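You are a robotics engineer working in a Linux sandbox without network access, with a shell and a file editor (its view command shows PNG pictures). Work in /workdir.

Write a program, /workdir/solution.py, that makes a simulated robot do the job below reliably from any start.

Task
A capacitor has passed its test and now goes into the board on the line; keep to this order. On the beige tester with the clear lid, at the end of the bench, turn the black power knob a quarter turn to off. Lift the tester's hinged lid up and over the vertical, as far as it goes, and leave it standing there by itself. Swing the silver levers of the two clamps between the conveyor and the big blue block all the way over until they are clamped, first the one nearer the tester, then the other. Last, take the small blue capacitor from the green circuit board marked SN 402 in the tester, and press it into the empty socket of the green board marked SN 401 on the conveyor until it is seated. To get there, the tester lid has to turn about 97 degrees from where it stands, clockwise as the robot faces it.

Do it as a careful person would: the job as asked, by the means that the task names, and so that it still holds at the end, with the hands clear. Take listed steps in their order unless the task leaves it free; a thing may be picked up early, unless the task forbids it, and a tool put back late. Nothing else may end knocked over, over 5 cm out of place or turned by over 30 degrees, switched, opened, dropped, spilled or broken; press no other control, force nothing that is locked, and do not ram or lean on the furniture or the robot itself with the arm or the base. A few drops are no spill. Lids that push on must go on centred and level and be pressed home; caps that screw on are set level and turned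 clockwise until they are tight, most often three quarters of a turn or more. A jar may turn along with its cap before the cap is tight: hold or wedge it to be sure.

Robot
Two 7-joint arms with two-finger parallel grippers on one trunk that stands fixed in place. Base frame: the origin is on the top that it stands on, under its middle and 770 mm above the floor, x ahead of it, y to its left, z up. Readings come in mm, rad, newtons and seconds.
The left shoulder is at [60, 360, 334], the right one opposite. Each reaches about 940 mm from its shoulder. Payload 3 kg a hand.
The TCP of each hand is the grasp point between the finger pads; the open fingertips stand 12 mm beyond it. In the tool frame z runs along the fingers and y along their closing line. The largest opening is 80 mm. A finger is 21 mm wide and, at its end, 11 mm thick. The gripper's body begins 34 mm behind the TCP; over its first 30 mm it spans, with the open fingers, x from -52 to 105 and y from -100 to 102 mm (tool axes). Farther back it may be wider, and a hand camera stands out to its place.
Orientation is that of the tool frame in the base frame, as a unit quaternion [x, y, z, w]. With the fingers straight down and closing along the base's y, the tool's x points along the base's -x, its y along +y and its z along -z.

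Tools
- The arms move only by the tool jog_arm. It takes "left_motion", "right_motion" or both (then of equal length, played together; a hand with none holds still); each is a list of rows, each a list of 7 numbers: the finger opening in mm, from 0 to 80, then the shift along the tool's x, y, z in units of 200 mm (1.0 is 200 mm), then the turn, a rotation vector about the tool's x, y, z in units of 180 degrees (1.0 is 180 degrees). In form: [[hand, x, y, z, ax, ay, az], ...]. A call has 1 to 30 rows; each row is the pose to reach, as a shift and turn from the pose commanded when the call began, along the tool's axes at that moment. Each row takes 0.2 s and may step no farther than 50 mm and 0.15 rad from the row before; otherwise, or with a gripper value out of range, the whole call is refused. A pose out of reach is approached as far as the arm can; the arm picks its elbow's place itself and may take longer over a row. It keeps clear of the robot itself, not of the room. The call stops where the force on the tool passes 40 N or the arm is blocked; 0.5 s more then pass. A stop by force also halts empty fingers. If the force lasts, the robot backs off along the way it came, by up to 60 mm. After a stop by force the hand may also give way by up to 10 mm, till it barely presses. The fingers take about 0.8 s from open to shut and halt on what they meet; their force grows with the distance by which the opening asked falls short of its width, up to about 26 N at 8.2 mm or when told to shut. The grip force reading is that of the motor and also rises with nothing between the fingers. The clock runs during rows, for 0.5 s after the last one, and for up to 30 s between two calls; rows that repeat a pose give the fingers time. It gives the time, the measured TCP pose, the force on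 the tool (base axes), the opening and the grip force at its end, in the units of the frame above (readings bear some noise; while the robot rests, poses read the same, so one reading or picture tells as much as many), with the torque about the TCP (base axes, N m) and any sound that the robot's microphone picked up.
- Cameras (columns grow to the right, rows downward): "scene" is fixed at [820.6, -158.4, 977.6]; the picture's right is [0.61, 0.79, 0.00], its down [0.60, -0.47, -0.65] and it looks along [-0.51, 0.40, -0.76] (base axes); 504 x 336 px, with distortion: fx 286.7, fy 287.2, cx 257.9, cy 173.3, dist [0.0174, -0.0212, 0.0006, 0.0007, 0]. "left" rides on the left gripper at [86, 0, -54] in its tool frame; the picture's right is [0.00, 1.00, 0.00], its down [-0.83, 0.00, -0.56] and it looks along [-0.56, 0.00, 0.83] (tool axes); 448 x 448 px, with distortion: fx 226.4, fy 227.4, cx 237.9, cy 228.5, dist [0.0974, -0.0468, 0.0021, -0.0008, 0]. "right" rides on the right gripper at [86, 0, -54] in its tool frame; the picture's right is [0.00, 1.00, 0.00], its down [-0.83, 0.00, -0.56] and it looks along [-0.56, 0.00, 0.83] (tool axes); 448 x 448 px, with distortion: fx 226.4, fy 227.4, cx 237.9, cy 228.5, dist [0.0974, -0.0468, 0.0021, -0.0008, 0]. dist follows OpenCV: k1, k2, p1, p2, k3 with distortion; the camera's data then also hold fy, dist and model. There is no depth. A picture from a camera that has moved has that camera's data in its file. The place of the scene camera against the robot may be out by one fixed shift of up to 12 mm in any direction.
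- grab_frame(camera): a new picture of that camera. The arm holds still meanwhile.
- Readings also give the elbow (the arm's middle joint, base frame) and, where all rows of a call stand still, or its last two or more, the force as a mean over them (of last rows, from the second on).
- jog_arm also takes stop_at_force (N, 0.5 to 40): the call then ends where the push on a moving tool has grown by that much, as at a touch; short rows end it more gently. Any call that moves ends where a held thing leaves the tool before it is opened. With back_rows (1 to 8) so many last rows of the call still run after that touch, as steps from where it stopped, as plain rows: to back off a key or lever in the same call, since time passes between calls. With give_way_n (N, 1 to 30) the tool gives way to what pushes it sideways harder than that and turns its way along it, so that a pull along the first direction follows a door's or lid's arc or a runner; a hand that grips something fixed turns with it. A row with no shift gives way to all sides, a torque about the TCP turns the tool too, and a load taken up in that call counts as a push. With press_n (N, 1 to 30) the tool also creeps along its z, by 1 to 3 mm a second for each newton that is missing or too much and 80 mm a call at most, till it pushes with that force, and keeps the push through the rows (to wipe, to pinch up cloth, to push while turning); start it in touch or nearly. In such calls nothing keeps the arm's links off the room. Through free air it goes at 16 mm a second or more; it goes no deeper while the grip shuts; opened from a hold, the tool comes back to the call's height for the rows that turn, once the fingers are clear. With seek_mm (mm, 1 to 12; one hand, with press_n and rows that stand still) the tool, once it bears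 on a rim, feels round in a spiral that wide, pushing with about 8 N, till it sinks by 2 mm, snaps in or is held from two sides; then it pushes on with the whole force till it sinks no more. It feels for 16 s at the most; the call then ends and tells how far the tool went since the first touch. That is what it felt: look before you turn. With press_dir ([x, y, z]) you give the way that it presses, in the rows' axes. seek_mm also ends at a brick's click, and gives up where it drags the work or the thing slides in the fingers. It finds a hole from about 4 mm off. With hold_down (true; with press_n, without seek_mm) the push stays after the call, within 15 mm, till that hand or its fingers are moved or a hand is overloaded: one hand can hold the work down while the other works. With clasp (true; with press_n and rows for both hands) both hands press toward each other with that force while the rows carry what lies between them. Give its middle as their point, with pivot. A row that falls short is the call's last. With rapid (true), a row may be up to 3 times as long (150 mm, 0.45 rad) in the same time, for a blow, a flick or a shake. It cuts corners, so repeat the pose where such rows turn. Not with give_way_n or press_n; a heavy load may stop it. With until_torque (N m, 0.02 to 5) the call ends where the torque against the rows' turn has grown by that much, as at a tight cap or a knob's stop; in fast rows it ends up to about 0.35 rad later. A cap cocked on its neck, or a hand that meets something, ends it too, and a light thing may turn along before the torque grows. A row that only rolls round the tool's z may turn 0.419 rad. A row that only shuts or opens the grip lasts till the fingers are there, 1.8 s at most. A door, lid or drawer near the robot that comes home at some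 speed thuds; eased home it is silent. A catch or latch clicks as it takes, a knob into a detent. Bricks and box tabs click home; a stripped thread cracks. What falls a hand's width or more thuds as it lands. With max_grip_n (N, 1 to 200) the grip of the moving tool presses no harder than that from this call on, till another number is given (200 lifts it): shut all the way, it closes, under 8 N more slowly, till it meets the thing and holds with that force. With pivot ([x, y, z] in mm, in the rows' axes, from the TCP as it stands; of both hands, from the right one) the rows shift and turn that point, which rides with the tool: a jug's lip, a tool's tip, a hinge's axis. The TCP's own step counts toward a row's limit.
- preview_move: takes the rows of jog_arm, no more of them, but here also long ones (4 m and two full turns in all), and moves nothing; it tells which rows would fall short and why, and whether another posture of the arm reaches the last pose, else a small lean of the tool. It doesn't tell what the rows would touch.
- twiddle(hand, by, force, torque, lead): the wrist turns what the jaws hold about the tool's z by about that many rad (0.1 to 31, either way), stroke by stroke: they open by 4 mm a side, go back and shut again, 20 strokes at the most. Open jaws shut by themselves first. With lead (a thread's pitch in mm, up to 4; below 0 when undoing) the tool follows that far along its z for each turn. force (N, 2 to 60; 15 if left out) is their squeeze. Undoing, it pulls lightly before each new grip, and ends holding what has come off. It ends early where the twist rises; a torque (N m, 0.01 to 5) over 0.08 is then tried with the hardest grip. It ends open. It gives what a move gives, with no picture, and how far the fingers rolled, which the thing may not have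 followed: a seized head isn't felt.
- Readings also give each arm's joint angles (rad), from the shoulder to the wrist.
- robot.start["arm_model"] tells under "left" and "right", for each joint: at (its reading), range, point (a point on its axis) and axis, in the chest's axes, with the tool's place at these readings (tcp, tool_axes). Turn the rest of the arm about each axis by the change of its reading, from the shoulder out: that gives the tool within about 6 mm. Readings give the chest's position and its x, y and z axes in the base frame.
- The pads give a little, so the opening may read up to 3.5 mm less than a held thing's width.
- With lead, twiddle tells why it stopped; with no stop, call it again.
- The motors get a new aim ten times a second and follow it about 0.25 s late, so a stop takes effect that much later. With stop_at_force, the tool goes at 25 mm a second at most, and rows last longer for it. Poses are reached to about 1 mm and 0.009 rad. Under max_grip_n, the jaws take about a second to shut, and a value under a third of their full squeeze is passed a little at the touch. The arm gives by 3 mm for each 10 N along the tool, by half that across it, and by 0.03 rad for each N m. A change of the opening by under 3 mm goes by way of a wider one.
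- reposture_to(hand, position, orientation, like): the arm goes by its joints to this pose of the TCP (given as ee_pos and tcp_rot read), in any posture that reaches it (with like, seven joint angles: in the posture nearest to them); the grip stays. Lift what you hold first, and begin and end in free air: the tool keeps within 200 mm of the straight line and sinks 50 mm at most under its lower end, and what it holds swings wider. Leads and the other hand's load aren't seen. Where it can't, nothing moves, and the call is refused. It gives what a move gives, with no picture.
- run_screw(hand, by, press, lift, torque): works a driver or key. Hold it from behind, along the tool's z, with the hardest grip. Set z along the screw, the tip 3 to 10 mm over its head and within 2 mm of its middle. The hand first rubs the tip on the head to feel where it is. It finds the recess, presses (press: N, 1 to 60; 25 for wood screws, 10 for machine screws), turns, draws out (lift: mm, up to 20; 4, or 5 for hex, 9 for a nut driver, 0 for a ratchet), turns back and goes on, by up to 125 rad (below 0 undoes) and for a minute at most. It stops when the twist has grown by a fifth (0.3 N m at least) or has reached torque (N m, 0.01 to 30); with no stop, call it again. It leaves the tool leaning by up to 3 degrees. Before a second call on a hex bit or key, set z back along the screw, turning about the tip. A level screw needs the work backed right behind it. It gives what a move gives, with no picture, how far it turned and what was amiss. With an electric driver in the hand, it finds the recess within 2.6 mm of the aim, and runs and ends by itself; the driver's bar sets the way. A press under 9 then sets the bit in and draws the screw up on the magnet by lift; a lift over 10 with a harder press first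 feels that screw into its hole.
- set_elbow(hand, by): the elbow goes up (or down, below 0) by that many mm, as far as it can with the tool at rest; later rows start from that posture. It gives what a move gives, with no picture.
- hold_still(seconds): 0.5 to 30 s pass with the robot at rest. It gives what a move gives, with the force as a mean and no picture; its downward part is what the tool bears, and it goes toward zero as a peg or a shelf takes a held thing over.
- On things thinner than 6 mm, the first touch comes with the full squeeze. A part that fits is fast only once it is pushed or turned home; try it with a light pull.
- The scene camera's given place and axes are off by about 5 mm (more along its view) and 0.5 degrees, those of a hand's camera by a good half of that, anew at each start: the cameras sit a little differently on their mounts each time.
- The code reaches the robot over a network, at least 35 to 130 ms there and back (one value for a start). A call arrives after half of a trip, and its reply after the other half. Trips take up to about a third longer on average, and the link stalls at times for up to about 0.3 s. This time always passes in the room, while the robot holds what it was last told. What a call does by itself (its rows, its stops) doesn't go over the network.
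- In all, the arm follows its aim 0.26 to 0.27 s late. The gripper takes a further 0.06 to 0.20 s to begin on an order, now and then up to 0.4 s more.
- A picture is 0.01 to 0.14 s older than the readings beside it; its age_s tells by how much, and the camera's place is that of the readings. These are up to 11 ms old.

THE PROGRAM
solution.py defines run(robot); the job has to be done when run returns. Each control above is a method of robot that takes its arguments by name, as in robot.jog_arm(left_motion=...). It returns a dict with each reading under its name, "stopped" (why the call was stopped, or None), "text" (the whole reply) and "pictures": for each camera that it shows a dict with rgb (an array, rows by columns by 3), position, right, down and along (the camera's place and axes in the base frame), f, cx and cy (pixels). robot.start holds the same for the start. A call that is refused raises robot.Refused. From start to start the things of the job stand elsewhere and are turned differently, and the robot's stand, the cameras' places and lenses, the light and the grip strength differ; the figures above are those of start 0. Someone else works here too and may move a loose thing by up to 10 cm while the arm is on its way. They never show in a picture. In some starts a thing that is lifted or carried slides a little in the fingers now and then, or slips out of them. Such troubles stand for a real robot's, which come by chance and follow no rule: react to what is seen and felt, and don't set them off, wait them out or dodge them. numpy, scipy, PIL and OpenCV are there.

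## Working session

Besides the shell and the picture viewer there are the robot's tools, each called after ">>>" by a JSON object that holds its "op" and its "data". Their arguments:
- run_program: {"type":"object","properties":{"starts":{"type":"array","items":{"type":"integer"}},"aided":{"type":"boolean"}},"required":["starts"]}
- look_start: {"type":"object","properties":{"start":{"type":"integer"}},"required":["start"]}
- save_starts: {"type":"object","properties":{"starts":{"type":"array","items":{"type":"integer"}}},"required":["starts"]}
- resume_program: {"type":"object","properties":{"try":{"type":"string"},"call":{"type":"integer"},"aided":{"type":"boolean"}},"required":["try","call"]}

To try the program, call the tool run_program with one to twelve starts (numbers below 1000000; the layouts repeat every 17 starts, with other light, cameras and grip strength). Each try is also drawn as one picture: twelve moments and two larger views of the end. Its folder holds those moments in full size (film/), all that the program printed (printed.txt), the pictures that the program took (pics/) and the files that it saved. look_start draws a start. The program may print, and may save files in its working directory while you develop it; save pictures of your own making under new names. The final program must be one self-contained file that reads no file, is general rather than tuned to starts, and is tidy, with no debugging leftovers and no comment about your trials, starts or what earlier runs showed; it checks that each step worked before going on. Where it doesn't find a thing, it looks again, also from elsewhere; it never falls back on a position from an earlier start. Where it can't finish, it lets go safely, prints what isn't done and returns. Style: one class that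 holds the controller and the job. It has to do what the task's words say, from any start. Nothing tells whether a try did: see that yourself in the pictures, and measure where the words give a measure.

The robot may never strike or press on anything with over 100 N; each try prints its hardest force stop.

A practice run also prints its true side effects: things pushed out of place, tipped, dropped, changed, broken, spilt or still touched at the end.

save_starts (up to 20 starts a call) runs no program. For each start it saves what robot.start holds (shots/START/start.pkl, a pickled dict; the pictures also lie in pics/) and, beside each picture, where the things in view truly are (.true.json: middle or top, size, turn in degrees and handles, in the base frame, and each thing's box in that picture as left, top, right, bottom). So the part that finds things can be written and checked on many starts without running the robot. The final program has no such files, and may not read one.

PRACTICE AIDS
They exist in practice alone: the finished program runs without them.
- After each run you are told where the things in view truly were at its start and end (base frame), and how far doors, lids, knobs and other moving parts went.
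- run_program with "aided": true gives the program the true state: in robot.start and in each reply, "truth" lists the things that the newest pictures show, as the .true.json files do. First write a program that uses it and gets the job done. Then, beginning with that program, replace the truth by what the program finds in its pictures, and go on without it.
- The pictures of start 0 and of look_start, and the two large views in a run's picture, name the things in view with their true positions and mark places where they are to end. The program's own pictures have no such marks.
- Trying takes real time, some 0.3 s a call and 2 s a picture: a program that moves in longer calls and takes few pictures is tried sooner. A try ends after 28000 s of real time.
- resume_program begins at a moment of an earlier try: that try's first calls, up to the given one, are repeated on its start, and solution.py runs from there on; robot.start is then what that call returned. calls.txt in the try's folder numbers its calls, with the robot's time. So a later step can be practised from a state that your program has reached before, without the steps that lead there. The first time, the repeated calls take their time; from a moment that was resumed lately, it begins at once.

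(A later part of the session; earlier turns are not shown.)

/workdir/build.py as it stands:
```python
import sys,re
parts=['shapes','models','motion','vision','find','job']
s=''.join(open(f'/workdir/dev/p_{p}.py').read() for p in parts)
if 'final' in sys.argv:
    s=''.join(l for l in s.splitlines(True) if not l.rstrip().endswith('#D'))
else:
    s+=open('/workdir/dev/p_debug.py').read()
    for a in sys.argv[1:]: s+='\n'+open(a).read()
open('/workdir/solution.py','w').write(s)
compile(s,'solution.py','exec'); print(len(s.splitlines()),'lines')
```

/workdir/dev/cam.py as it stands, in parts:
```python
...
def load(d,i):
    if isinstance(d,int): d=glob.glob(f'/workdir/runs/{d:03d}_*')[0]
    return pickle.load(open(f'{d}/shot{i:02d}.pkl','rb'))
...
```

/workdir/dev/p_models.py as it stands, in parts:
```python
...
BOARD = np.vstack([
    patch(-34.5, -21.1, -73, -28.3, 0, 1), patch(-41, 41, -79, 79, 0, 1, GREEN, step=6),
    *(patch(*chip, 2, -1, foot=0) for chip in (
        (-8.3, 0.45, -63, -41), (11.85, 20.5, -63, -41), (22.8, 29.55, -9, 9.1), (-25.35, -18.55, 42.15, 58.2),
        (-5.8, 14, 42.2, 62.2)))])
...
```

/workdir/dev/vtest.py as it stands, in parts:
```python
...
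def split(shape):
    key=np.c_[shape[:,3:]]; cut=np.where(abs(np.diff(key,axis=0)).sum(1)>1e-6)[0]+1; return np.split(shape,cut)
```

```bash
cd /workdir && python3 build.py final && sed -n '1,/^# The tester, about/p' solution.py && awk 'length>120{print FILENAME": "FNR": "length}' solution.py; python3 -m pyflakes solution.py 2>&1 | head
```

```text
946 lines
"""Switch the tester off, open its lid, close both clamps and move the capacitor to the line's board.

The left arm does the job; the right one makes room. Things are found by laying edge models of them
over the hand camera's pictures. Lengths are in mm, angles in degrees, forces in N. A pose is
[x, y, z, yaw, pitch, roll] in the base frame; a hand with all angles 0 points down and closes along y.
"""
import itertools

import cv2
import numpy as np
from scipy.optimize import least_squares
from scipy.spatial.transform import Rotation

X, Y, Z = np.eye(3)
NONE = np.zeros(3)
GREY, GREEN, BLUE = 0, 1, 2


def turn(axis, degrees):
    return Rotation.from_rotvec(np.radians(degrees) * np.asarray(axis, float)).as_matrix()


def axes(pose):
    return Rotation.from_euler("ZYX", pose[3:], degrees=True).as_matrix()


def tool_axes(pose):
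    return axes(pose) @ turn(Y, 180)


def pose_of(position, rotation):
    return np.r_[position, Rotation.from_matrix(rotation).as_euler("ZYX", degrees=True)]


def place(pose, points):
    return np.asarray(points, float) @ axes(pose).T + pose[:3]


def chain(pose, local):
    """The pose of something that has the pose local in the frame of pose."""
    return pose_of(place(pose, local[:3]), axes(pose) @ axes(local))


def inverse(pose):
    return pose_of(-pose[:3] @ axes(pose), axes(pose).T)


def raised(pose, height):
    return pose + np.r_[height * Z, NONE]


def backed(pose, distance):
    return chain(pose, np.r_[distance * Z, NONE])


def filled(low, high):
    """Points that fill the box between two corners."""
    return np.array(list(itertools.product(*(np.linspace(a, b, (b - a) // 12 + 2) for a, b in zip(low, high)))))


def wrap(degrees, period=360.0):
    return (degrees + period / 2) % period - period / 2


# A shape has one row for each sample on an edge: its point, the edge's direction, the side on which
# the channel is higher, a face that must be turned to the camera, one that must be turned away,
# the channel, the signed radius where the edge is the outline of something round, and the least
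# contrast that counts as that edge.
FAINT = 0.035


def edge(a, b, bright, channel=GREY, seen=NONE, hidden=NONE, radius=0.0, step=3.0):
    a, b = np.array(a, float), np.array(b, float)
    length = np.linalg.norm(b - a)
    count = max(2, int(length / step))
    return np.array([[*(a + (b - a) * t), *((b - a) / length), *bright, *seen, *hidden, channel, radius, FAINT]
                     for t in (np.arange(count) + 0.5) / count])


def patch(x0, x1, y0, y1, z, sign, channel=GREY, foot=None, step=3.0):
    """A rectangle that is brighter (sign 1) or darker (-1) than its ground; with foot, a low block."""
    rows = []
    for a, b, out in (((x0, y0 + 1), (x0, y1 - 1), -X), ((x1, y0 + 1), (x1, y1 - 1), X),
                      ((x0 + 1, y0), (x1 - 1, y0), -Y), ((x0 + 1, y1), (x1 - 1, y1), Y)):
        rows.append(edge((*a, z), (*b, z), -sign * out, channel, hidden=NONE if foot is None else out, step=step))
        if foot is not None:
            rows.append(edge((*a, foot), (*b, foot), -sign * out, channel, seen=out, step=step))
    return np.vstack(rows)


def disc(x, y, radius, z, foot, sign, channel=GREY):
    """A low drum that is brighter (sign 1) or darker (-1) than its ground."""
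    rows = []
    for angle in range(0, 360, 20):
        out, along = turn(Z, angle).T[:2]
        rim = np.array([x, y, 0]) + radius * out
        rows.append([*(rim + z * Z), *along, *(-sign * out), *NONE, *out, channel, 0, FAINT])
        rows.append([*(rim + foot * Z), *along, *(-sign * out), *out, *NONE, channel, 0, FAINT])
    return np.array(rows)


def rod(a, b, radius, sign, step=3.0):
    return np.vstack([edge(a, b, (sign, 0, 0), radius=r, step=step) for r in (radius, -radius)])


def rounded_box(size, radius, channel):
    """The outline, from any side, of a box about the origin that is high in this channel."""
    half, faces = np.array(size) / 2 - radius, [X, Y, Z, -X, -Y, -Z]
    rows = []
    for seen in faces:
        for hidden in faces:
            if seen @ hidden == 0:
                middle, reach = (seen + hidden) * half, np.cross(seen, hidden) * (half - 0.5)
                rows.append(edge(middle - reach, middle + reach, X, channel, seen, hidden, radius, step=1.5))
    return np.vstack(rows)


def stark(shape, contrast):
    return np.c_[shape[:, :17], np.full(len(shape), contrast)]


def turned(shape, rotation):
    return np.c_[(shape[:, :15].reshape(-1, 3) @ rotation.T).reshape(-1, 15), shape[:, 15:]]


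# The tester, about the foot of its knob; x runs toward the hinge.
solution.py: 551: 128
solution.py: 844: 124
solution.py: 889: 121
python3.13: No module named pyflakes
```

```bash
cd /workdir && cat dev/p_vision.py; cat build.py
```

```text
    # ------------------------------------------------------------------ pictures

    def look(self, target=None, yaw=0.0, distance=200.0, pitch=0.0, roll=0.0, aside=0.0):
        """A picture from the left hand: from where it is, or of a target from this far away or where there is room.

        The target shows above the fingers; with aside, that much (a tangent) off the middle.
        """
        if target is not None:
            pose = np.r_[NONE, wrap(yaw), pitch, roll]
            sight = tool_axes(pose) @ [-0.28, aside, 0.96] / np.hypot(1, aside)
            pose[:3] = target[:3] - tool_axes(pose) @ CAMERA - distance * sight
            while self.room(pose) < 5:
                pose[:3] -= 10 * sight
                self.note("farther", self.room(pose))  #D
            self.travel(pose)
        return self.develop(self.robot.grab_frame(camera="left")["pictures"]["left"])

    def develop(self, picture, side="left"):
        """A picture with its colour channels and the pose of the hand that took it."""
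        self.keep(picture, side)  #D
        rgb = picture["rgb"].astype(np.float32)
        pale = (rgb.min(2) > 0.7 * rgb.max(2)) & (rgb.max(2) > 70) & (rgb.max(2) < 245)
        if pale.any():
            rgb *= rgb[pale].mean() / rgb[pale].mean(0)
        r, g, b = cv2.split(rgb)
        grey = (r + g + b) / 3
        return dict(picture, side=side, hand=self.hand(side), gap=self.readings[side + "_finger_gap"], colour=rgb,
                    channels=np.dstack([grey, 2 * (g - r), b - (r + g) / 2]),
                    frame=np.array([picture["right"], picture["down"], picture["along"]], float))

    def camera(self, view, mount=None):
        """The camera's place and axes, corrected for how it sits on its mount."""
        if mount is None:
            mount = self.mount * (view["side"] == "left")
        tilt = Rotation.from_rotvec(np.radians(mount[3:])).as_matrix()
        return view["position"] + mount[:3] @ view["frame"], tilt @ view["frame"]

    def project(self, view, points, mount=None):
        position, frame = self.camera(view, mount)
        local = (points - position) @ frame.T
        depth = np.maximum(local[..., 2], 1e-3)
        x, y = np.clip(local[..., 0] / depth, -1.5, 1.5), np.clip(local[..., 1] / depth, -1.5, 1.5)
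        k1, k2, p1, p2, k3 = view["dist"]
        r = x * x + y * y
        radial = 1 + np.minimum(r, 2.2) * np.polyval([k3, k2, k1], np.minimum(r, 2.2))
        return np.stack([view["f"] * (x * radial + 2 * p1 * x * y + p2 * (r + 2 * x * x)) + view["cx"],
                         view["fy"] * (y * radial + p1 * (r + 2 * y * y) + 2 * p2 * x * y) + view["cy"]], -1)

    def on_level(self, view, pixels, z):
        """Where the rays through these pixels meet the level z."""
        position, frame = self.camera(view)
        lens = np.array([[view["f"], 0, view["cx"]], [0, view["fy"], view["cy"]], [0, 0, 1]])
        flat = cv2.undistortPoints(np.asarray(pixels, float).reshape(-1, 1, 2), lens, np.array(view["dist"], float))
        rays = np.c_[flat.reshape(-1, 2), np.ones(len(flat))] @ frame
        return position + rays * (z - position[2]) / np.minimum(rays[:, 2:], -0.05)

    def in_sight(self, view, points, pixels, margin):
        """Which points lie in the picture and not behind the hand's own fingers."""
        height, width = view["channels"].shape[:2]
        sight = ((pixels > margin) & (pixels < np.array([width, height]) - 1 - margin)).all(-1)
        origin, rotation = view["hand"][:3], tool_axes(view["hand"])
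        eye = (self.camera(view)[0] - origin) @ rotation
        ray = (points - origin) @ rotation - eye
        for face in (FINGER_WIDTH / 2, -FINGER_WIDTH / 2):
            share = (face - eye[0]) / np.minimum(ray[..., 0], -1e-6)
            y, z = eye[1] + share * ray[..., 1], eye[2] + share * ray[..., 2]
            sight &= (share > 1) | (z > FINGERTIP + 1.5) | ((abs(y) < view["gap"] / 2 - 2) & (z > -25))
        return sight

    def match(self, view, shape, pose, reach):
        """Looks across each visible edge sample for its edge, up to reach pixels either way.

        Gives the samples' points in the thing's frame, their normals and the places found in the
        picture, and whether an edge was found there.
        """
        rotation = axes(pose)
        sight = (self.camera(view)[0] - pose[:3]) @ rotation - shape[:, :3]
        sight /= np.linalg.norm(sight, axis=1, keepdims=True)
        points, along, bright = shape[:, :3].copy(), shape[:, 3:6], shape[:, 6:9].copy()
        rods = shape[:, 16] != 0
        across = np.cross(along[rods], sight[rods]) * shape[rods, 16:17]
        across /= np.linalg.norm(across, axis=1, keepdims=True)
        points[rods] += across * abs(shape[rods, 16:17])
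        bright[rods] = -across * bright[rods, :1]
        world = place(pose, points)
        pixels = self.project(view, world)
        tangent = self.project(view, world + along @ rotation.T * 0.5) - pixels
        tangent /= np.linalg.norm(tangent, axis=1, keepdims=True) + 1e-9
        normal = tangent[:, ::-1] * [1, -1]
        normal *= np.sign((normal * (self.project(view, world + bright @ rotation.T * 0.5) - pixels)).sum(1))[:, None]
        use = (((shape[:, 9:12] * sight).sum(1) >= 0) & ((shape[:, 12:15] * sight).sum(1) <= 0)
               & self.in_sight(view, world, pixels, 4))
        points, pixels, normal, tangent = points[use], pixels[use], normal[use], tangent[use]
        if not use.any():
            return points, normal, pixels, np.zeros(0, bool)
        offsets = np.arange(-reach - 1.5, reach + 1.6, 0.5)
        samples = 0
        for shift in (-1, 0, 1):
            grid = (pixels + shift * tangent)[:, None] + offsets[:, None] * normal[:, None]
            samples += cv2.remap(view["channels"], grid.astype(np.float32), None, cv2.INTER_CUBIC,
                                 borderMode=cv2.BORDER_REPLICATE) / 3
        index = np.arange(len(points))
        profile = samples[index, :, shape[use, 15].astype(int)]
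        slope = (profile[:, 4:] + profile[:, 3:-1] - profile[:, 1:-3] - profile[:, :-4]) / 3
        offsets = offsets[2:-2]
        peaks = (slope[:, 1:-1] >= slope[:, :-2]) & (slope[:, 1:-1] > slope[:, 2:])
        rating = np.where(peaks, slope[:, 1:-1], 0) * np.exp(-0.7 * (offsets[1:-1] / reach) ** 2)
        best = rating.argmax(1) + 1
        before, top, after = (slope[index, best + k] for k in (-1, 0, 1))
        found = (rating.max(1) > 0) & (top > shape[use, 17] * (samples[index, best + 2, GREY] + 30))
        fine = np.clip((before - after) / np.minimum(2 * (before + after - 2 * top), -1e-6), -0.5, 0.5)
        return points, normal, pixels + (offsets[best] + 0.5 * fine)[:, None] * normal, found

    def agreement(self, views, shape, pose, within=1.0, least=0.2):
        """The share of the shape's visible edge samples, or of that least part of all, that is borne out."""
        hits = total = 0
        for view in views:
            points, normal, pixels, found = self.match(view, shape, pose, within + 1)
            miss = ((self.project(view, place(pose, points)) - pixels) * normal).sum(1)
            hits, total = hits + (found & (abs(miss) < within)).sum(), total + len(found)
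        return hits / max(total, least * len(shape) * len(views))

    def fit(self, things, reaches=(8, 5, 3, 2, 2), calibrate=False):
        """Refines the poses of things, each (views, shape, pose, leeway of the pose's six numbers).

        With calibrate, the camera's seat on its mount is refined along with them.
        """
        guesses = [np.array(pose, float) for _, _, pose, _ in things]
        leeway = np.concatenate([thing[3] for thing in things] + [MOUNT_LEEWAY * calibrate])
        prior = np.concatenate(guesses + [np.zeros(6)])
        state = np.concatenate(guesses + [self.mount])
        free = leeway > 0

        def residuals(values):
            state[free] = values
            misses = [((self.project(view, place(state[6 * k:6 * k + 6], points), state[-6:]) - pixels)
                       * normal).sum(1) for k, view, points, normal, pixels in matches]
            return np.concatenate(misses + [0.5 * (state - prior)[free] / leeway[free]])

        for reach in reaches:
            matches = []
            for k, (views, shape, _, _) in enumerate(things):
                for view in views:
                    points, normal, pixels, found = self.match(view, shape, state[6 * k:6 * k + 6], reach)
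                    matches.append((k, view, points[found], normal[found], pixels[found]))
            state[free] = least_squares(residuals, state[free], loss="cauchy", f_scale=0.2 * reach, max_nfev=8).x
            self.mount = state[-6:].copy()
        return [state[6 * k:6 * k + 6].copy() for k in range(len(things))]

    def sweep(self, view, shape, z, centre, span, yaws, scale, count=1):
        """Tries a flat shape at all places within span of centre on the level z, at these yaws.

        Gives the best poses, no two of them at the same place.
        """
        extent = int(np.linalg.norm(shape[:, :2], axis=1).max() / scale) + 2
        cells = (np.arange(2 * (int(span / scale) + extent) + 1) - int(span / scale) - extent) * scale
        grid = np.stack(np.meshgrid(centre[0] + cells, centre[1] + cells, [z], indexing="ij"), -1)[:, :, 0]
        pixels = self.project(view, grid)
        level = cv2.remap(cv2.GaussianBlur(view["channels"][..., GREY], (0, 0), 0.8), pixels.astype(np.float32),
                          None, cv2.INTER_LINEAR, borderMode=cv2.BORDER_REPLICATE)
        field = np.dstack(np.gradient(cv2.GaussianBlur(np.log(np.maximum(level, 0) + 30), (0, 0), 1.0)))
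        field *= self.in_sight(view, grid, pixels, 2)[..., None] / (np.linalg.norm(field, axis=2, keepdims=True) + shape[0, 17])
        shape = shape[(shape[:, 15] == GREY) & (shape[:, 16] == 0) & ~shape[:, 9:12].any(1)]
        ratings = []
        for yaw in yaws:
            rows = turned(shape, turn(Z, yaw))
            stencil = np.zeros((2 * extent + 1, 2 * extent + 1, 2), np.float32)
            np.add.at(stencil, tuple(np.rint(rows[:, :2] / scale).astype(int).T + extent), rows[:, 6:8] / len(rows))
            ratings.append(cv2.matchTemplate(field.astype(np.float32), stencil, cv2.TM_CCORR))
        rating, which, results = np.max(ratings, 0), np.argmax(ratings, 0), []
        for _ in range(count):
            i, j = np.unravel_index(rating.argmax(), rating.shape)
            results.append(np.array([*grid[i + extent, j + extent], yaws[which[i, j]], 0, 0]))
            rating[max(i - 5, 0):i + 6, max(j - 5, 0):j + 6] = -1
        return results

    def best_fit(self, views, shape, guesses, leeway):
        """Fits a shape from each of these guesses. Gives the best agreement and its pose."""
        poses = [self.fit([(views, shape, guess, leeway)], reaches=(6, 4, 3, 2))[0] for guess in guesses]
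        return max(((self.agreement(views, shape, pose), pose) for pose in poses),
                   key=lambda rated: rated[0], default=(0.0, None))

    def swing(self, views, shape, pose, index, angles):
        """How far a part stands turned from a pose by its angle of this index; None if it isn't seen."""
        about = np.eye(6)[index]
        rough = max(angles, key=lambda angle: self.agreement(views, shape, pose + angle * about, 2.0, 1.0))
        fine, = self.fit([(views, shape, pose + rough * about, 10 * about)], reaches=(3, 2))
        self.note("swing", rough, fine[index] - pose[index], self.agreement(views, shape, fine, 1.5, 0.8))  #D
        return fine[index] - pose[index] if self.agreement(views, shape, fine, 1.5, 0.8) > 0.6 else None

    def blots(self, view, channel, z):
        """The green or blue blots of a picture, laid on the level z, as (pose, width, length) of rectangles."""
        r, g, b = cv2.split(cv2.GaussianBlur(view["colour"], (0, 0), 0.7))
        if channel == GREEN:
            mask = (g > 1.15 * r + 6) & (g > b) & (b > r)
        else:
            mask = (b > 1.25 * np.maximum(r, g) + 6) & (g > 0.38 * b)
        mask = cv2.morphologyEx(mask.astype(np.uint8), cv2.MORPH_CLOSE, np.ones((5, 5)))
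        found = []
        for outline in cv2.findContours(mask, cv2.RETR_EXTERNAL, cv2.CHAIN_APPROX_SIMPLE)[0]:
            if cv2.contourArea(outline) > 40:
                flat = self.on_level(view, cv2.convexHull(outline), z)[:, :2]
                middle, (a, b), angle = cv2.minAreaRect(flat.astype(np.float32))
                found.append((np.array([*middle, z, wrap(angle + 90 * (a > b), 180), 0, 0]), min(a, b), max(a, b)))
        return found

import sys,re
parts=['shapes','models','motion','vision','find','job']
s=''.join(open(f'/workdir/dev/p_{p}.py').read() for p in parts)
if 'final' in sys.argv:
    s=''.join(l for l in s.splitlines(True) if not l.rstrip().endswith('#D'))
else:
    s+=open('/workdir/dev/p_debug.py').read()
    for a in sys.argv[1:]: s+='\n'+open(a).read()
open('/workdir/solution.py','w').write(s)
compile(s,'solution.py','exec'); print(len(s.splitlines()),'lines')
```

```bash
cd /workdir && python3 - <<'E'
import glob,re,numpy as np
for f in sorted(glob.glob('runs/*/log.txt')):
    s=open(f).read()
    m=re.findall(r'^BOARD \[([^\]]*)\]',s,re.M)
    if not m or '== seating' not in s: continue
    B=np.array(m[-1].split(),float)
    t=s[s.index('== seating'):]
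    b=[(float(a),np.array(x.split(),float)) for a,x in re.findall(r'^board ([\d.]+) \[([^\]]*)\]',t,re.M)]
    c=re.findall(r'^CAPACITOR ([\d.]+) \[([^\]]*)\]',t,re.M)
    st=re.findall(r'^still there ([\d.]+)',t,re.M)
    print(f[5:16],[ (a,(x-B)[[0,1,3]].round(1).tolist()) for a,x in b[:1]],'still',st, c[0][1] if c else '')
E
```

```text
013_start0/ [] still []  71.46 711.51  72.92   4.74  -3.52  -1.05
014_start18 [(0.85, [0.0, 0.3, -0.1])] still []  10.99 712.21  72.99   5.06  -2.79  -1.75
014_start19 [(0.81, [0.2, -0.1, 0.1])] still []  53.41 711.32  74.53  -5.24  76.1   -9.41
014_start20 [(0.8, [0.2, -0.2, -0.1])] still []  28.4  711.93  73.25   2.98  74.54   0.  
014_start28 [(0.79, [0.1, -0.2, -0.0])] still []   5.63 660.8   72.15   4.07  -1.78  -0.63
014_start33 [(0.81, [0.2, -0.2, -0.1])] still []  15.88 662.07  72.5    3.16  -2.55  -2.19
015_start21 [] still ['1.0']   0.2  710.79  73.14   3.69   0.    -0.38
015_start22 [(0.74, [-0.1, -0.0, -0.1])] still ['1.0']  55.72 660.98  71.28   4.44   0.    -1.92
015_start23 [(0.79, [-0.0, -0.8, -0.2])] still ['1.0']  -0.3  709.74  72.78   5.57   0.    -0.77
015_start24 [(0.84, [-0.1, 0.0, -0.0])] still ['1.0']  27.98 711.64  72.31   0.35   0.    -1.64
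015_start25 [(0.78, [0.1, -0.2, -0.0])] still ['1.0']  -2.97 710.51  73.74   5.13   0.     0.1 
015_start26 [(0.78, [0.1, -0.1, -0.0])] still ['1.0']  37.2  711.47  74.36   0.93   0.     0.84
015_start27 [(0.82, [0.0, -0.1, -0.1])] still ['1.0']  43.53 710.89  73.6    3.25   0.    -1.67
015_start29 [(0.83, [0.1, 0.0, -0.0])] still ['1.0']  76.02 712.04  72.8    2.93   0.    -2.68
015_start30 [(0.84, [0.1, 0.1, -0.1])] still ['1.0']   7.36 712.08  72.52   4.15   0.    -0.98
015_start31 [(0.82, [0.2, -0.1, -0.2])] still ['1.0']  15.18 660.39  71.97   2.91   0.    -2.11
017_start21 [(0.84, [0.1, -0.2, -0.1])] still ['1.0']   0.07 710.77  73.08   3.13   0.    -1.38
017_start34 [(0.82, [0.3, -0.1, 0.0])] still ['1.0']  70.79 711.    72.44   4.27   0.    -0.13
017_start35 [(0.84, [-0.1, -0.2, -0.0])] still ['1.0']   5.66 710.26  72.4    3.     0.    -1.64
017_start36 [] still []  40.51 717.03  35.31   3.37   0.    -0.7 
019_start36 [(0.83, [-0.1, -0.4, -0.1])] still ['1.0', '1.0']  50.02 709.95  72.87   3.79   0.     0.85
019_start38 [(0.81, [-0.1, -0.3, -0.0])] still ['1.0']   0.61 709.46  73.01   4.65   0.     2.02
020_start36 [(0.81, [0.0, -0.2, -0.1])] still ['1.0']  50.96 710.24  72.54   2.91   0.    -2.11
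020_start37 [(0.79, [0.1, -0.5, -0.1])] still ['1.0']  27.85 710.63  72.64   3.1    0.     1.02
020_start39 [(0.56, [-0.0, 0.5, -0.1])] still ['1.0']  56.03 659.8   71.91   5.33   0.    -2.12
021_start36 [(0.81, [0.1, -0.1, -0.2])] still ['1.0']  50.05 710.16  72.8    2.92   0.    -1.76
021_start39 [(0.76, [0.2, -0.5, -0.1])] still ['1.0']  56.57 659.71  72.4    5.76   0.    -1.51
021_start40 [(0.8, [0.1, -0.2, -0.2])] still ['1.0']  -4.87 709.73  73.32   3.92   0.    -0.97
028_start41 [(0.82, [0.1, -0.2, 0.0])] still ['1.0']  27.13 710.42  72.33   0.9    0.     0.21
028_start42 [(0.8, [0.1, -0.1, -0.1])] still ['1.0']  -2.94 710.05  73.35   5.07   0.    -1.76
028_start43 [(0.78, [-0.0, -0.1, -0.0])] still ['1.0']  38.2  712.65  73.78   0.71   0.     0.83
028_start44 [(0.81, [0.0, -0.2, -0.1])] still ['1.0']  44.37 710.95  73.32   4.57   0.     0.38
028_start45 [(0.77, [0.0, -0.5, -0.1])] still ['1.0']   2.9  660.63  72.99   3.85   0.    -0.09
028_start46 [(0.8, [0.3, -0.2, -0.1])] still ['1.0']  76.18 711.01  72.96   4.7    0.     1.45
028_start47 [(0.79, [0.3, -0.1, -0.1])] still ['1.0']   7.63 710.64  72.13   4.65   0.    -1.57
028_start48 [(0.81, [0.3, -0.3, -0.0])] still ['1.0']  15.57 660.51  71.9    3.36   0.    -1.16
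028_start49 [(0.82, [0.0, -0.2, 0.0])] still ['1.0']   5.67 710.39  72.82   3.05   0.    -1.77
028_start50 [(0.85, [0.1, -0.3, -0.1])] still ['1.0']  14.55 661.96  73.26   4.16   0.     1.41
```

```bash
cd /workdir && cat > dev/x_tmp.py <<'E'

def run(robot):
    robot.hold_still(seconds=0.5)
E
python3 build.py dev/x_tmp.py; sed -n 16,32p runs/028_start46/calls.txt; cat runs/028_start46/printed.txt | head -20
```

```text
997 lines
16 36.7 s jog_arm
17 38.3 s jog_arm
18 39.9 s jog_arm
19 41.5 s jog_arm
20 41.5 s grab_frame
21 47.0 s jog_arm
22 49.2 s jog_arm
23 50.8 s jog_arm
24 52.4 s jog_arm
25 53.6 s jog_arm
26 59.0 s jog_arm
27 62.0 s jog_arm
28 63.7 s jog_arm
29 64.9 s jog_arm
30 66.5 s jog_arm
31 66.5 s grab_frame
32 74.5 s jog_arm
The job is done.
```

>>> {"op": "resume_program", "data": {"try": "028_start46", "call": 25}}

```text
start 46: the program ran to its end; ended at 54 s after 1 calls; force stops 0; side effects: tester lid is still touched; picture: runs/032_start46/film.png
truly, at the start (base frame, mm): tester power switch middle [45.0, 800.0, 70.0], turned to 90.0 degrees (shut 0.0, open 90.0); tester lid middle [200.0, 710.0, 94.0], turned to -0.0 degrees (shut 0.0, open 100.0); left swing clamp middle [664.0, 151.0, 199.0], turned to 0.0 degrees (shut 0.0, open 58.0); right swing clamp middle [664.0, 23.0, 198.0], turned to 0.0 degrees (shut 0.0, open 58.0); blue capacitor middle [67.0, 710.0, 73.0], turned -90.0 degrees; board SN 401 socket top [574.0, 74.0, 157.0], turned -90.0 degrees; circuit board middle [574.0, 74.0, 159.0], turned -90.0 degrees; board carrier middle [574.0, 74.0, 156.0], turned -90.0 degrees; circuit board middle [67.0, 710.0, 64.0], turned -90.0 degrees; test button middle [48.0, 615.0, 65.0], slid to -0.0 (shut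 0.0, open 3.0)
truly, at the end (base frame, mm): tester power switch middle [45.0, 800.0, 70.0], turned to 0.0 degrees (shut 0.0, open 90.0); tester lid middle [200.0, 710.0, 94.0], turned to -0.0 degrees (shut 0.0, open 100.0); left swing clamp middle [664.0, 151.0, 199.0], turned to 0.0 degrees (shut 0.0, open 58.0); right swing clamp middle [664.0, 23.0, 198.0], turned to 0.0 degrees (shut 0.0, open 58.0); blue capacitor middle [77.0, 712.0, 73.0], turned -86.0 degrees; board SN 401 socket top [574.0, 74.0, 157.0], turned -90.0 degrees; circuit board middle [77.0, 712.0, 64.0], turned -86.0 degrees; test button middle [48.0, 615.0, 65.0], slid to -0.0 (shut 0.0, open 3.0); board tester cord middle [207.0, 936.0, 10.0]; board tester plug middle [338.0, 980.0, 95.0], turned -90.0 degrees; board carrier middle [574.0, -426.0, 156.0], turned -90.0 degrees; small pin header middle [675.0, -358.0, 165.0], turned -115.0 degrees; small pin header middle [678.0, -382.0, 165.0], turned -68.0 degrees; small pin header middle [675.0, -430.0, 165.0], turned -74.0 degrees; small pin header middle [681.0, -406.0, 165.0], turned -71.0 degrees; board carrier middle [574.0, 609.0, 156.0], turned -90.0 degrees
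truly, parts that move: tester power switch turns from 0 (shut) to 90 (open) degrees: 90 at the start, -0 to 90 on the way, 0 at the end; tester lid turns from 0 (shut) to 100 (open) degrees: -0 at the start, -0 to -0 on the way, -0 at the end; left swing clamp turns from 0 (shut) to 58 (open) degrees: 0 at the start, 0 to 0 on the way, 0 at the end; right swing clamp turns from 0 (shut) to 58 (open) degrees: 0 at the start, 0 to 0 on the way, 0 at the end; test button slides from 0 (shut) to 3 (open) mm: -0 at the start, -0 to -0 on the way, -0 at the end; lamp switch turns from 0 (shut) to 90 (open) degrees: 0 at the start, 0 to 0 on the way, 0 at the end
```

>>> {"op": "resume_program", "data": {"try": "028_start46", "call": 3}}

```text
start 46: the program ran to its end; ended at 12 s after 1 calls; force stops 0; side effects: none; picture: runs/033_start46/film.png
truly, at the start (base frame, mm): tester power switch middle [45.0, 800.0, 70.0], turned to 90.0 degrees (shut 0.0, open 90.0); tester lid middle [200.0, 710.0, 94.0], turned to -0.0 degrees (shut 0.0, open 100.0); left swing clamp middle [664.0, 151.0, 199.0], turned to 0.0 degrees (shut 0.0, open 58.0); right swing clamp middle [664.0, 23.0, 198.0], turned to 0.0 degrees (shut 0.0, open 58.0); blue capacitor middle [67.0, 710.0, 73.0], turned -90.0 degrees; board SN 401 socket top [574.0, 74.0, 157.0], turned -90.0 degrees; circuit board middle [574.0, 74.0, 159.0], turned -90.0 degrees; board carrier middle [574.0, 74.0, 156.0], turned -90.0 degrees; circuit board middle [67.0, 710.0, 64.0], turned -90.0 degrees; test button middle [48.0, 615.0, 65.0], slid to -0.0 (shut 0.0, open 3.0)
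truly, at the end (base frame, mm): tester power switch middle [45.0, 800.0, 70.0], turned to 90.0 degrees (shut 0.0, open 90.0); tester lid middle [200.0, 710.0, 94.0], turned to -0.0 degrees (shut 0.0, open 100.0); left swing clamp middle [664.0, 151.0, 199.0], turned to 0.0 degrees (shut 0.0, open 58.0); right swing clamp middle [664.0, 23.0, 198.0], turned to 0.0 degrees (shut 0.0, open 58.0); blue capacitor middle [67.0, 710.0, 73.0], turned -90.0 degrees; board SN 401 socket top [574.0, 74.0, 157.0], turned -90.0 degrees; test button middle [48.0, 615.0, 65.0], slid to -0.0 (shut 0.0, open 3.0); circuit board middle [67.0, 710.0, 64.0], turned -90.0 degrees; board carrier middle [574.0, -426.0, 156.0], turned -90.0 degrees; board tester cord middle [207.0, 936.0, 10.0]; small pin header middle [675.0, -358.0, 165.0], turned -115.0 degrees; small pin header middle [678.0, -382.0, 165.0], turned -68.0 degrees; small pin header middle [675.0, -430.0, 165.0], turned -74.0 degrees; small pin header middle [681.0, -406.0, 165.0], turned -71.0 degrees; board tester plug middle [338.0, 980.0, 95.0], turned -90.0 degrees; small pin header middle [704.0, -362.0, 165.0], turned -77.0 degrees
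truly, parts that move: tester power switch turns from 0 (shut) to 90 (open) degrees: 90 at the start, 90 to 90 on the way, 90 at the end; tester lid turns from 0 (shut) to 100 (open) degrees: -0 at the start, -0 to -0 on the way, -0 at the end; left swing clamp turns from 0 (shut) to 58 (open) degrees: 0 at the start, 0 to 0 on the way, 0 at the end; right swing clamp turns from 0 (shut) to 58 (open) degrees: 0 at the start, 0 to 0 on the way, 0 at the end; test button slides from 0 (shut) to 3 (open) mm: -0 at the start, -0 to -0 on the way, -0 at the end; lamp switch turns from 0 (shut) to 90 (open) degrees: 0 at the start, 0 to 0 on the way, 0 at the end
```

>>> {"op": "resume_program", "data": {"try": "028_start46", "call": 10}}

```text
start 46: the program ran to its end; ended at 26 s after 1 calls; force stops 0; side effects: none; picture: runs/034_start46/film.png
truly, at the start (base frame, mm): tester power switch middle [45.0, 800.0, 70.0], turned to 90.0 degrees (shut 0.0, open 90.0); tester lid middle [200.0, 710.0, 94.0], turned to -0.0 degrees (shut 0.0, open 100.0); left swing clamp middle [664.0, 151.0, 199.0], turned to 0.0 degrees (shut 0.0, open 58.0); right swing clamp middle [664.0, 23.0, 198.0], turned to 0.0 degrees (shut 0.0, open 58.0); blue capacitor middle [67.0, 710.0, 73.0], turned -90.0 degrees; board SN 401 socket top [574.0, 74.0, 157.0], turned -90.0 degrees; circuit board middle [574.0, 74.0, 159.0], turned -90.0 degrees; board carrier middle [574.0, 74.0, 156.0], turned -90.0 degrees; circuit board middle [67.0, 710.0, 64.0], turned -90.0 degrees; test button middle [48.0, 615.0, 65.0], slid to -0.0 (shut 0.0, open 3.0)
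truly, at the end (base frame, mm): tester power switch middle [45.0, 800.0, 70.0], turned to 90.0 degrees (shut 0.0, open 90.0); tester lid middle [200.0, 710.0, 94.0], turned to -0.0 degrees (shut 0.0, open 100.0); left swing clamp middle [664.0, 151.0, 199.0], turned to 0.0 degrees (shut 0.0, open 58.0); right swing clamp middle [664.0, 23.0, 198.0], turned to 0.0 degrees (shut 0.0, open 58.0); blue capacitor middle [67.0, 710.0, 73.0], turned -90.0 degrees; board SN 401 socket top [574.0, 74.0, 157.0], turned -90.0 degrees; circuit board middle [67.0, 710.0, 64.0], turned -90.0 degrees; test button middle [48.0, 615.0, 65.0], slid to -0.0 (shut 0.0, open 3.0); board tester cord middle [207.0, 936.0, 10.0]; board tester plug middle [338.0, 980.0, 95.0], turned -90.0 degrees; board carrier middle [574.0, -426.0, 156.0], turned -90.0 degrees; small pin header middle [675.0, -358.0, 165.0], turned -115.0 degrees; small pin header middle [678.0, -382.0, 165.0], turned -68.0 degrees; small pin header middle [675.0, -430.0, 165.0], turned -74.0 degrees; small pin header middle [681.0, -406.0, 165.0], turned -71.0 degrees; small pin header middle [704.0, -362.0, 165.0], turned -77.0 degrees
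truly, parts that move: tester power switch turns from 0 (shut) to 90 (open) degrees: 90 at the start, 90 to 90 on the way, 90 at the end; tester lid turns from 0 (shut) to 100 (open) degrees: -0 at the start, -0 to -0 on the way, -0 at the end; left swing clamp turns from 0 (shut) to 58 (open) degrees: 0 at the start, 0 to 0 on the way, 0 at the end; right swing clamp turns from 0 (shut) to 58 (open) degrees: 0 at the start, 0 to 0 on the way, 0 at the end; test button slides from 0 (shut) to 3 (open) mm: -0 at the start, -0 to -0 on the way, -0 at the end; lamp switch turns from 0 (shut) to 90 (open) degrees: 0 at the start, 0 to 0 on the way, 0 at the end
```

```bash
cd /workdir && sed -n 1,16p runs/028_start46/calls.txt
```

```text
1 4.2 s jog_arm
2 10.4 s jog_arm
3 10.4 s grab_frame
4 13.8 s jog_arm
5 13.9 s grab_frame
6 17.9 s jog_arm
7 18.0 s grab_frame
8 21.6 s jog_arm
9 21.6 s grab_frame
10 24.8 s jog_arm
11 26.4 s jog_arm
12 28.0 s jog_arm
13 29.2 s jog_arm
14 34.6 s jog_arm
15 35.7 s jog_arm
16 36.7 s jog_arm
```

>>> {"op": "resume_program", "data": {"try": "028_start46", "call": 20}}

```text
start 46: the program ran to its end; ended at 42 s after 1 calls; force stops 0; side effects: none; picture: runs/035_start46/film.png
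truly, at the start (base frame, mm): tester power switch middle [45.0, 800.0, 70.0], turned to 90.0 degrees (shut 0.0, open 90.0); tester lid middle [200.0, 710.0, 94.0], turned to -0.0 degrees (shut 0.0, open 100.0); left swing clamp middle [664.0, 151.0, 199.0], turned to 0.0 degrees (shut 0.0, open 58.0); right swing clamp middle [664.0, 23.0, 198.0], turned to 0.0 degrees (shut 0.0, open 58.0); blue capacitor middle [67.0, 710.0, 73.0], turned -90.0 degrees; board SN 401 socket top [574.0, 74.0, 157.0], turned -90.0 degrees; circuit board middle [574.0, 74.0, 159.0], turned -90.0 degrees; board carrier middle [574.0, 74.0, 156.0], turned -90.0 degrees; circuit board middle [67.0, 710.0, 64.0], turned -90.0 degrees; test button middle [48.0, 615.0, 65.0], slid to -0.0 (shut 0.0, open 3.0)
truly, at the end (base frame, mm): tester power switch middle [45.0, 800.0, 70.0], turned to 0.0 degrees (shut 0.0, open 90.0); tester lid middle [200.0, 710.0, 94.0], turned to -0.0 degrees (shut 0.0, open 100.0); left swing clamp middle [664.0, 151.0, 199.0], turned to 0.0 degrees (shut 0.0, open 58.0); right swing clamp middle [664.0, 23.0, 198.0], turned to 0.0 degrees (shut 0.0, open 58.0); blue capacitor middle [77.0, 712.0, 73.0], turned -86.0 degrees; board SN 401 socket top [574.0, 74.0, 157.0], turned -90.0 degrees; circuit board middle [77.0, 712.0, 64.0], turned -86.0 degrees; test button middle [48.0, 615.0, 65.0], slid to -0.0 (shut 0.0, open 3.0); board tester cord middle [207.0, 936.0, 10.0]; board tester plug middle [338.0, 980.0, 95.0], turned -90.0 degrees; board carrier middle [574.0, -426.0, 156.0], turned -90.0 degrees; small pin header middle [675.0, -358.0, 165.0], turned -115.0 degrees; small pin header middle [678.0, -382.0, 165.0], turned -68.0 degrees; small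 pin header middle [675.0, -430.0, 165.0], turned -74.0 degrees; small pin header middle [681.0, -406.0, 165.0], turned -71.0 degrees; small pin header middle [704.0, -362.0, 165.0], turned -77.0 degrees
truly, parts that move: tester power switch turns from 0 (shut) to 90 (open) degrees: 90 at the start, -0 to 90 on the way, 0 at the end; tester lid turns from 0 (shut) to 100 (open) degrees: -0 at the start, -0 to -0 on the way, -0 at the end; left swing clamp turns from 0 (shut) to 58 (open) degrees: 0 at the start, 0 to 0 on the way, 0 at the end; right swing clamp turns from 0 (shut) to 58 (open) degrees: 0 at the start, 0 to 0 on the way, 0 at the end; test button slides from 0 (shut) to 3 (open) mm: -0 at the start, -0 to -0 on the way, -0 at the end
```

```bash
cd /workdir && grep "t=" runs/028_start46/log.txt | sed -n 6,15p | sed -E 's/ J \[.*//' | cut -c1-230; ls runs/028_start46/pics | head -20; python3 - <<'E'
import pickle,cv2,numpy as np
ims=[pickle.load(open(f'/workdir/runs/028_start46/shot{k:02d}.pkl','rb'))['rgb'] for k in (5,6)]
cv2.imwrite('/workdir/v/s.png',cv2.resize(np.hstack(ims),None,fx=1.6,fy=1.6,interpolation=cv2.INTER_CUBIC)[...,::-1])
E
```

```text
  t=24.8 l 6 [ 44.  799.  117.2 -90.2  -0.2   0. ] e [-0.2  0.2  0.2 -0.1 -0.2  0. ] F [0.1, 0.4, 0.0] T [-0.01, -0.01, 0.0] g 30.1 0.2   
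  t=26.4 l 4 [ 44.3 798.9  99.6 -90.2  -0.2   0. ] e [ 0.1  0.1 -0.4 -0.1 -0.2  0. ] F [-0.1, 0.6, -0.3] T [-0.01, -0.01, 0.02] g 30.1 0.1 {'stop_at_force': 8}  
  t=28.0 l 4 [ 43.9 798.5  82.2 -90.2  -0.2   0. ] e [-0.3 -0.3  0.2 -0.1 -0.2  0. ] F [0.0, 0.7, 0.9] T [0.0, 0.01, 0.02] g 30.1 0.1 {'stop_at_force': 8}  
  t=29.2 l 1 [ 45.2 798.6  82.  -90.2   0.    0. ] e [ 1.1 -0.1 -0.  -0.   0.  -0. ] F [3.1, -0.3, 0.5] T [0.2, 0.08, 0.1] g 9.2 38.9   
  t=34.6 l 24 [ 46.7 800.   82.   -3.   -0.2   0.1] e [ 2.5  1.2  0.  -0.2 -0.2  0.1] F [7.1, 6.5, 0.2] T [-0.06, 0.0, -0.14] g 9.2 38.7   
  t=35.7 l 3 [ 46.7 800.1  82.   -0.1  -0.2   0.1] e [ 2.5  1.3  0.  -0.3 -0.2  0.1] F [7.7, 2.3, 0.9] T [-0.19, -0.59, -0.26] g 9.2 39.0   click
  t=36.7 l 2 [ 46.6 800.1  82.    0.3  -0.3   0.2] e [ 2.4  1.3  0.  -1.9 -0.3  0.2] F [6.7, 4.2, 1.5] T [0.12, 0.51, -0.78] g 9.3 39.0   
  t=38.3 l 1 [ 46.7 800.1  82.    0.6  -0.3   0.1] e [ 2.5  1.3  0.  -1.6 -0.3  0.1] F [0.6, -0.4, 0.7] T [-0.02, -0.03, -0.01] g 29.7 0.0   
  t=39.9 l 5 [ 44.9 799.4 126.8   2.1  -0.1   0.5] e [ 0.7  0.6 -0.2 -0.2 -0.1  0.5] F [-0.1, 0.4, 0.0] T [-0.01, -0.02, 0.04] g 29.7 0.0   
  t=41.5 l 5 [ 83.9 796.3 165.2   0.6   0.   -0. ] e [-0.1 -2.7 -0.2  0.4  0.  -0. ] F [-0.4, 0.9, 0.5] T [-0.01, 0.0, 0.0] g 79.9 0.1   
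000_left.json
000_left.png
000_right.json
000_right.png
000_scene.json
000_scene.png
004_left.json
004_left.png
006_left.json
006_left.png
009_left.json
009_left.png
011_left.json
011_left.png
025_left.json
025_left.png
040_left.json
040_left.png
051_left.json
051_left.png
```

View /workdir/v/s.png

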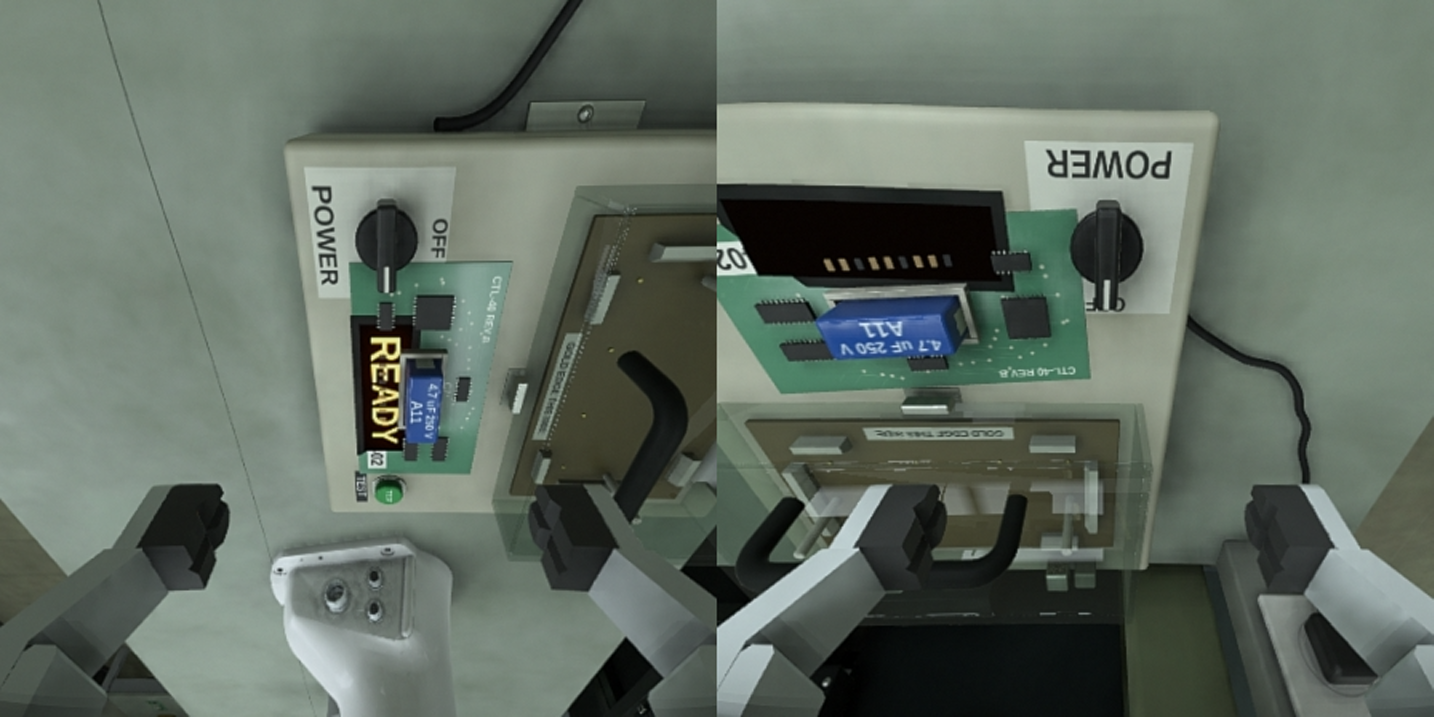

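```bash
cd /workdir && cat dev/off.py; grep -n "shot\|^board\|^held\|^BOARD\|^TESTER" runs/028_start46/log.txt | tail -22 | cut -c1-150
```

```text
import sys,pickle,json,glob; sys.path.insert(0,'/workdir/dev')
exec(open('/workdir/solution.py').read())
from cam import ld,pad
class R: pass
def job(start=None):
    r=R(); r.start=pickle.load(open(f'/workdir/shots/{start or 0}/start.pkl','rb')); j=Job(r); j.offline=True; return j
def lv(j,d,i):
    p=ld(d,i); h=p['cam']
    j.readings.update({h+'_ee_pos':p[h+'_p'],h+'_tcp_rot':p[h+'_q'],h+'_finger_gap':p[h+'_gap']})
    if 'mount' in p: j.mount=p['mount']
    return j.develop(p,h)
def draw(v,view,items,k=3,box=None,reach=2):
    im=cv2.resize(view['rgb'][:,:,::-1],None,fx=k,fy=k,interpolation=cv2.INTER_CUBIC); allp=[]
    for shape,pose in items:
        pts,n,px,f=v.match(view,shape,pose,reach); q=v.project(view,place(pose,pts)); allp.append(q)
        for a,b,ok,nn in zip(q,px,f,n):
            good=ok and abs((a-b)@nn)<1
            cv2.circle(im,tuple(np.rint((a+.5)*k-.5).astype(int)),1,(0,255,255) if good else (0,0,255),-1)
    if box is None: return im
    c=np.vstack(allp).mean(0); x,y=np.clip(c-box/2,0,448-box).astype(int); return im[y*k:(y+box)*k,x*k:(x+box)*k]
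def truth(s,name):
    return [t for c in ('scene','left','right') for t in json.load(open(f'/workdir/shots/{s}/pics/000_{c}.true.json'))['things'] if name in t['name']][0]
53:shot 8
54:board 0.93 [573.4   72.92 156.33   0.24   0.     0.  ]
56:shot 9
58:shot 10
60:shot 11
62:shot 12
63:BOARD [573.29  73.   156.62  -0.02   0.14   0.06] [ 0.42  0.09  5.58 -0.13 -0.02  0.03] 0.91
66:shot 13
68:shot 14
82:shot 15
96:shot 16
104:shot 17
106:shot 18
109:shot 19
122:shot 20
123:board 0.8 [573.55  72.82 156.62  -0.08   0.14   0.06]
124:held 0.86 [  1.43  -0.74 -10.65  -0.27  -0.37   1.05]
126:shot 21
127:board 0.67 [573.36  73.09 156.62   0.23   0.14   0.06]
128:held 0.88 [  1.52  -0.46 -10.38  -0.46  -0.16   0.91]
144:shot 22
146:shot 23
```

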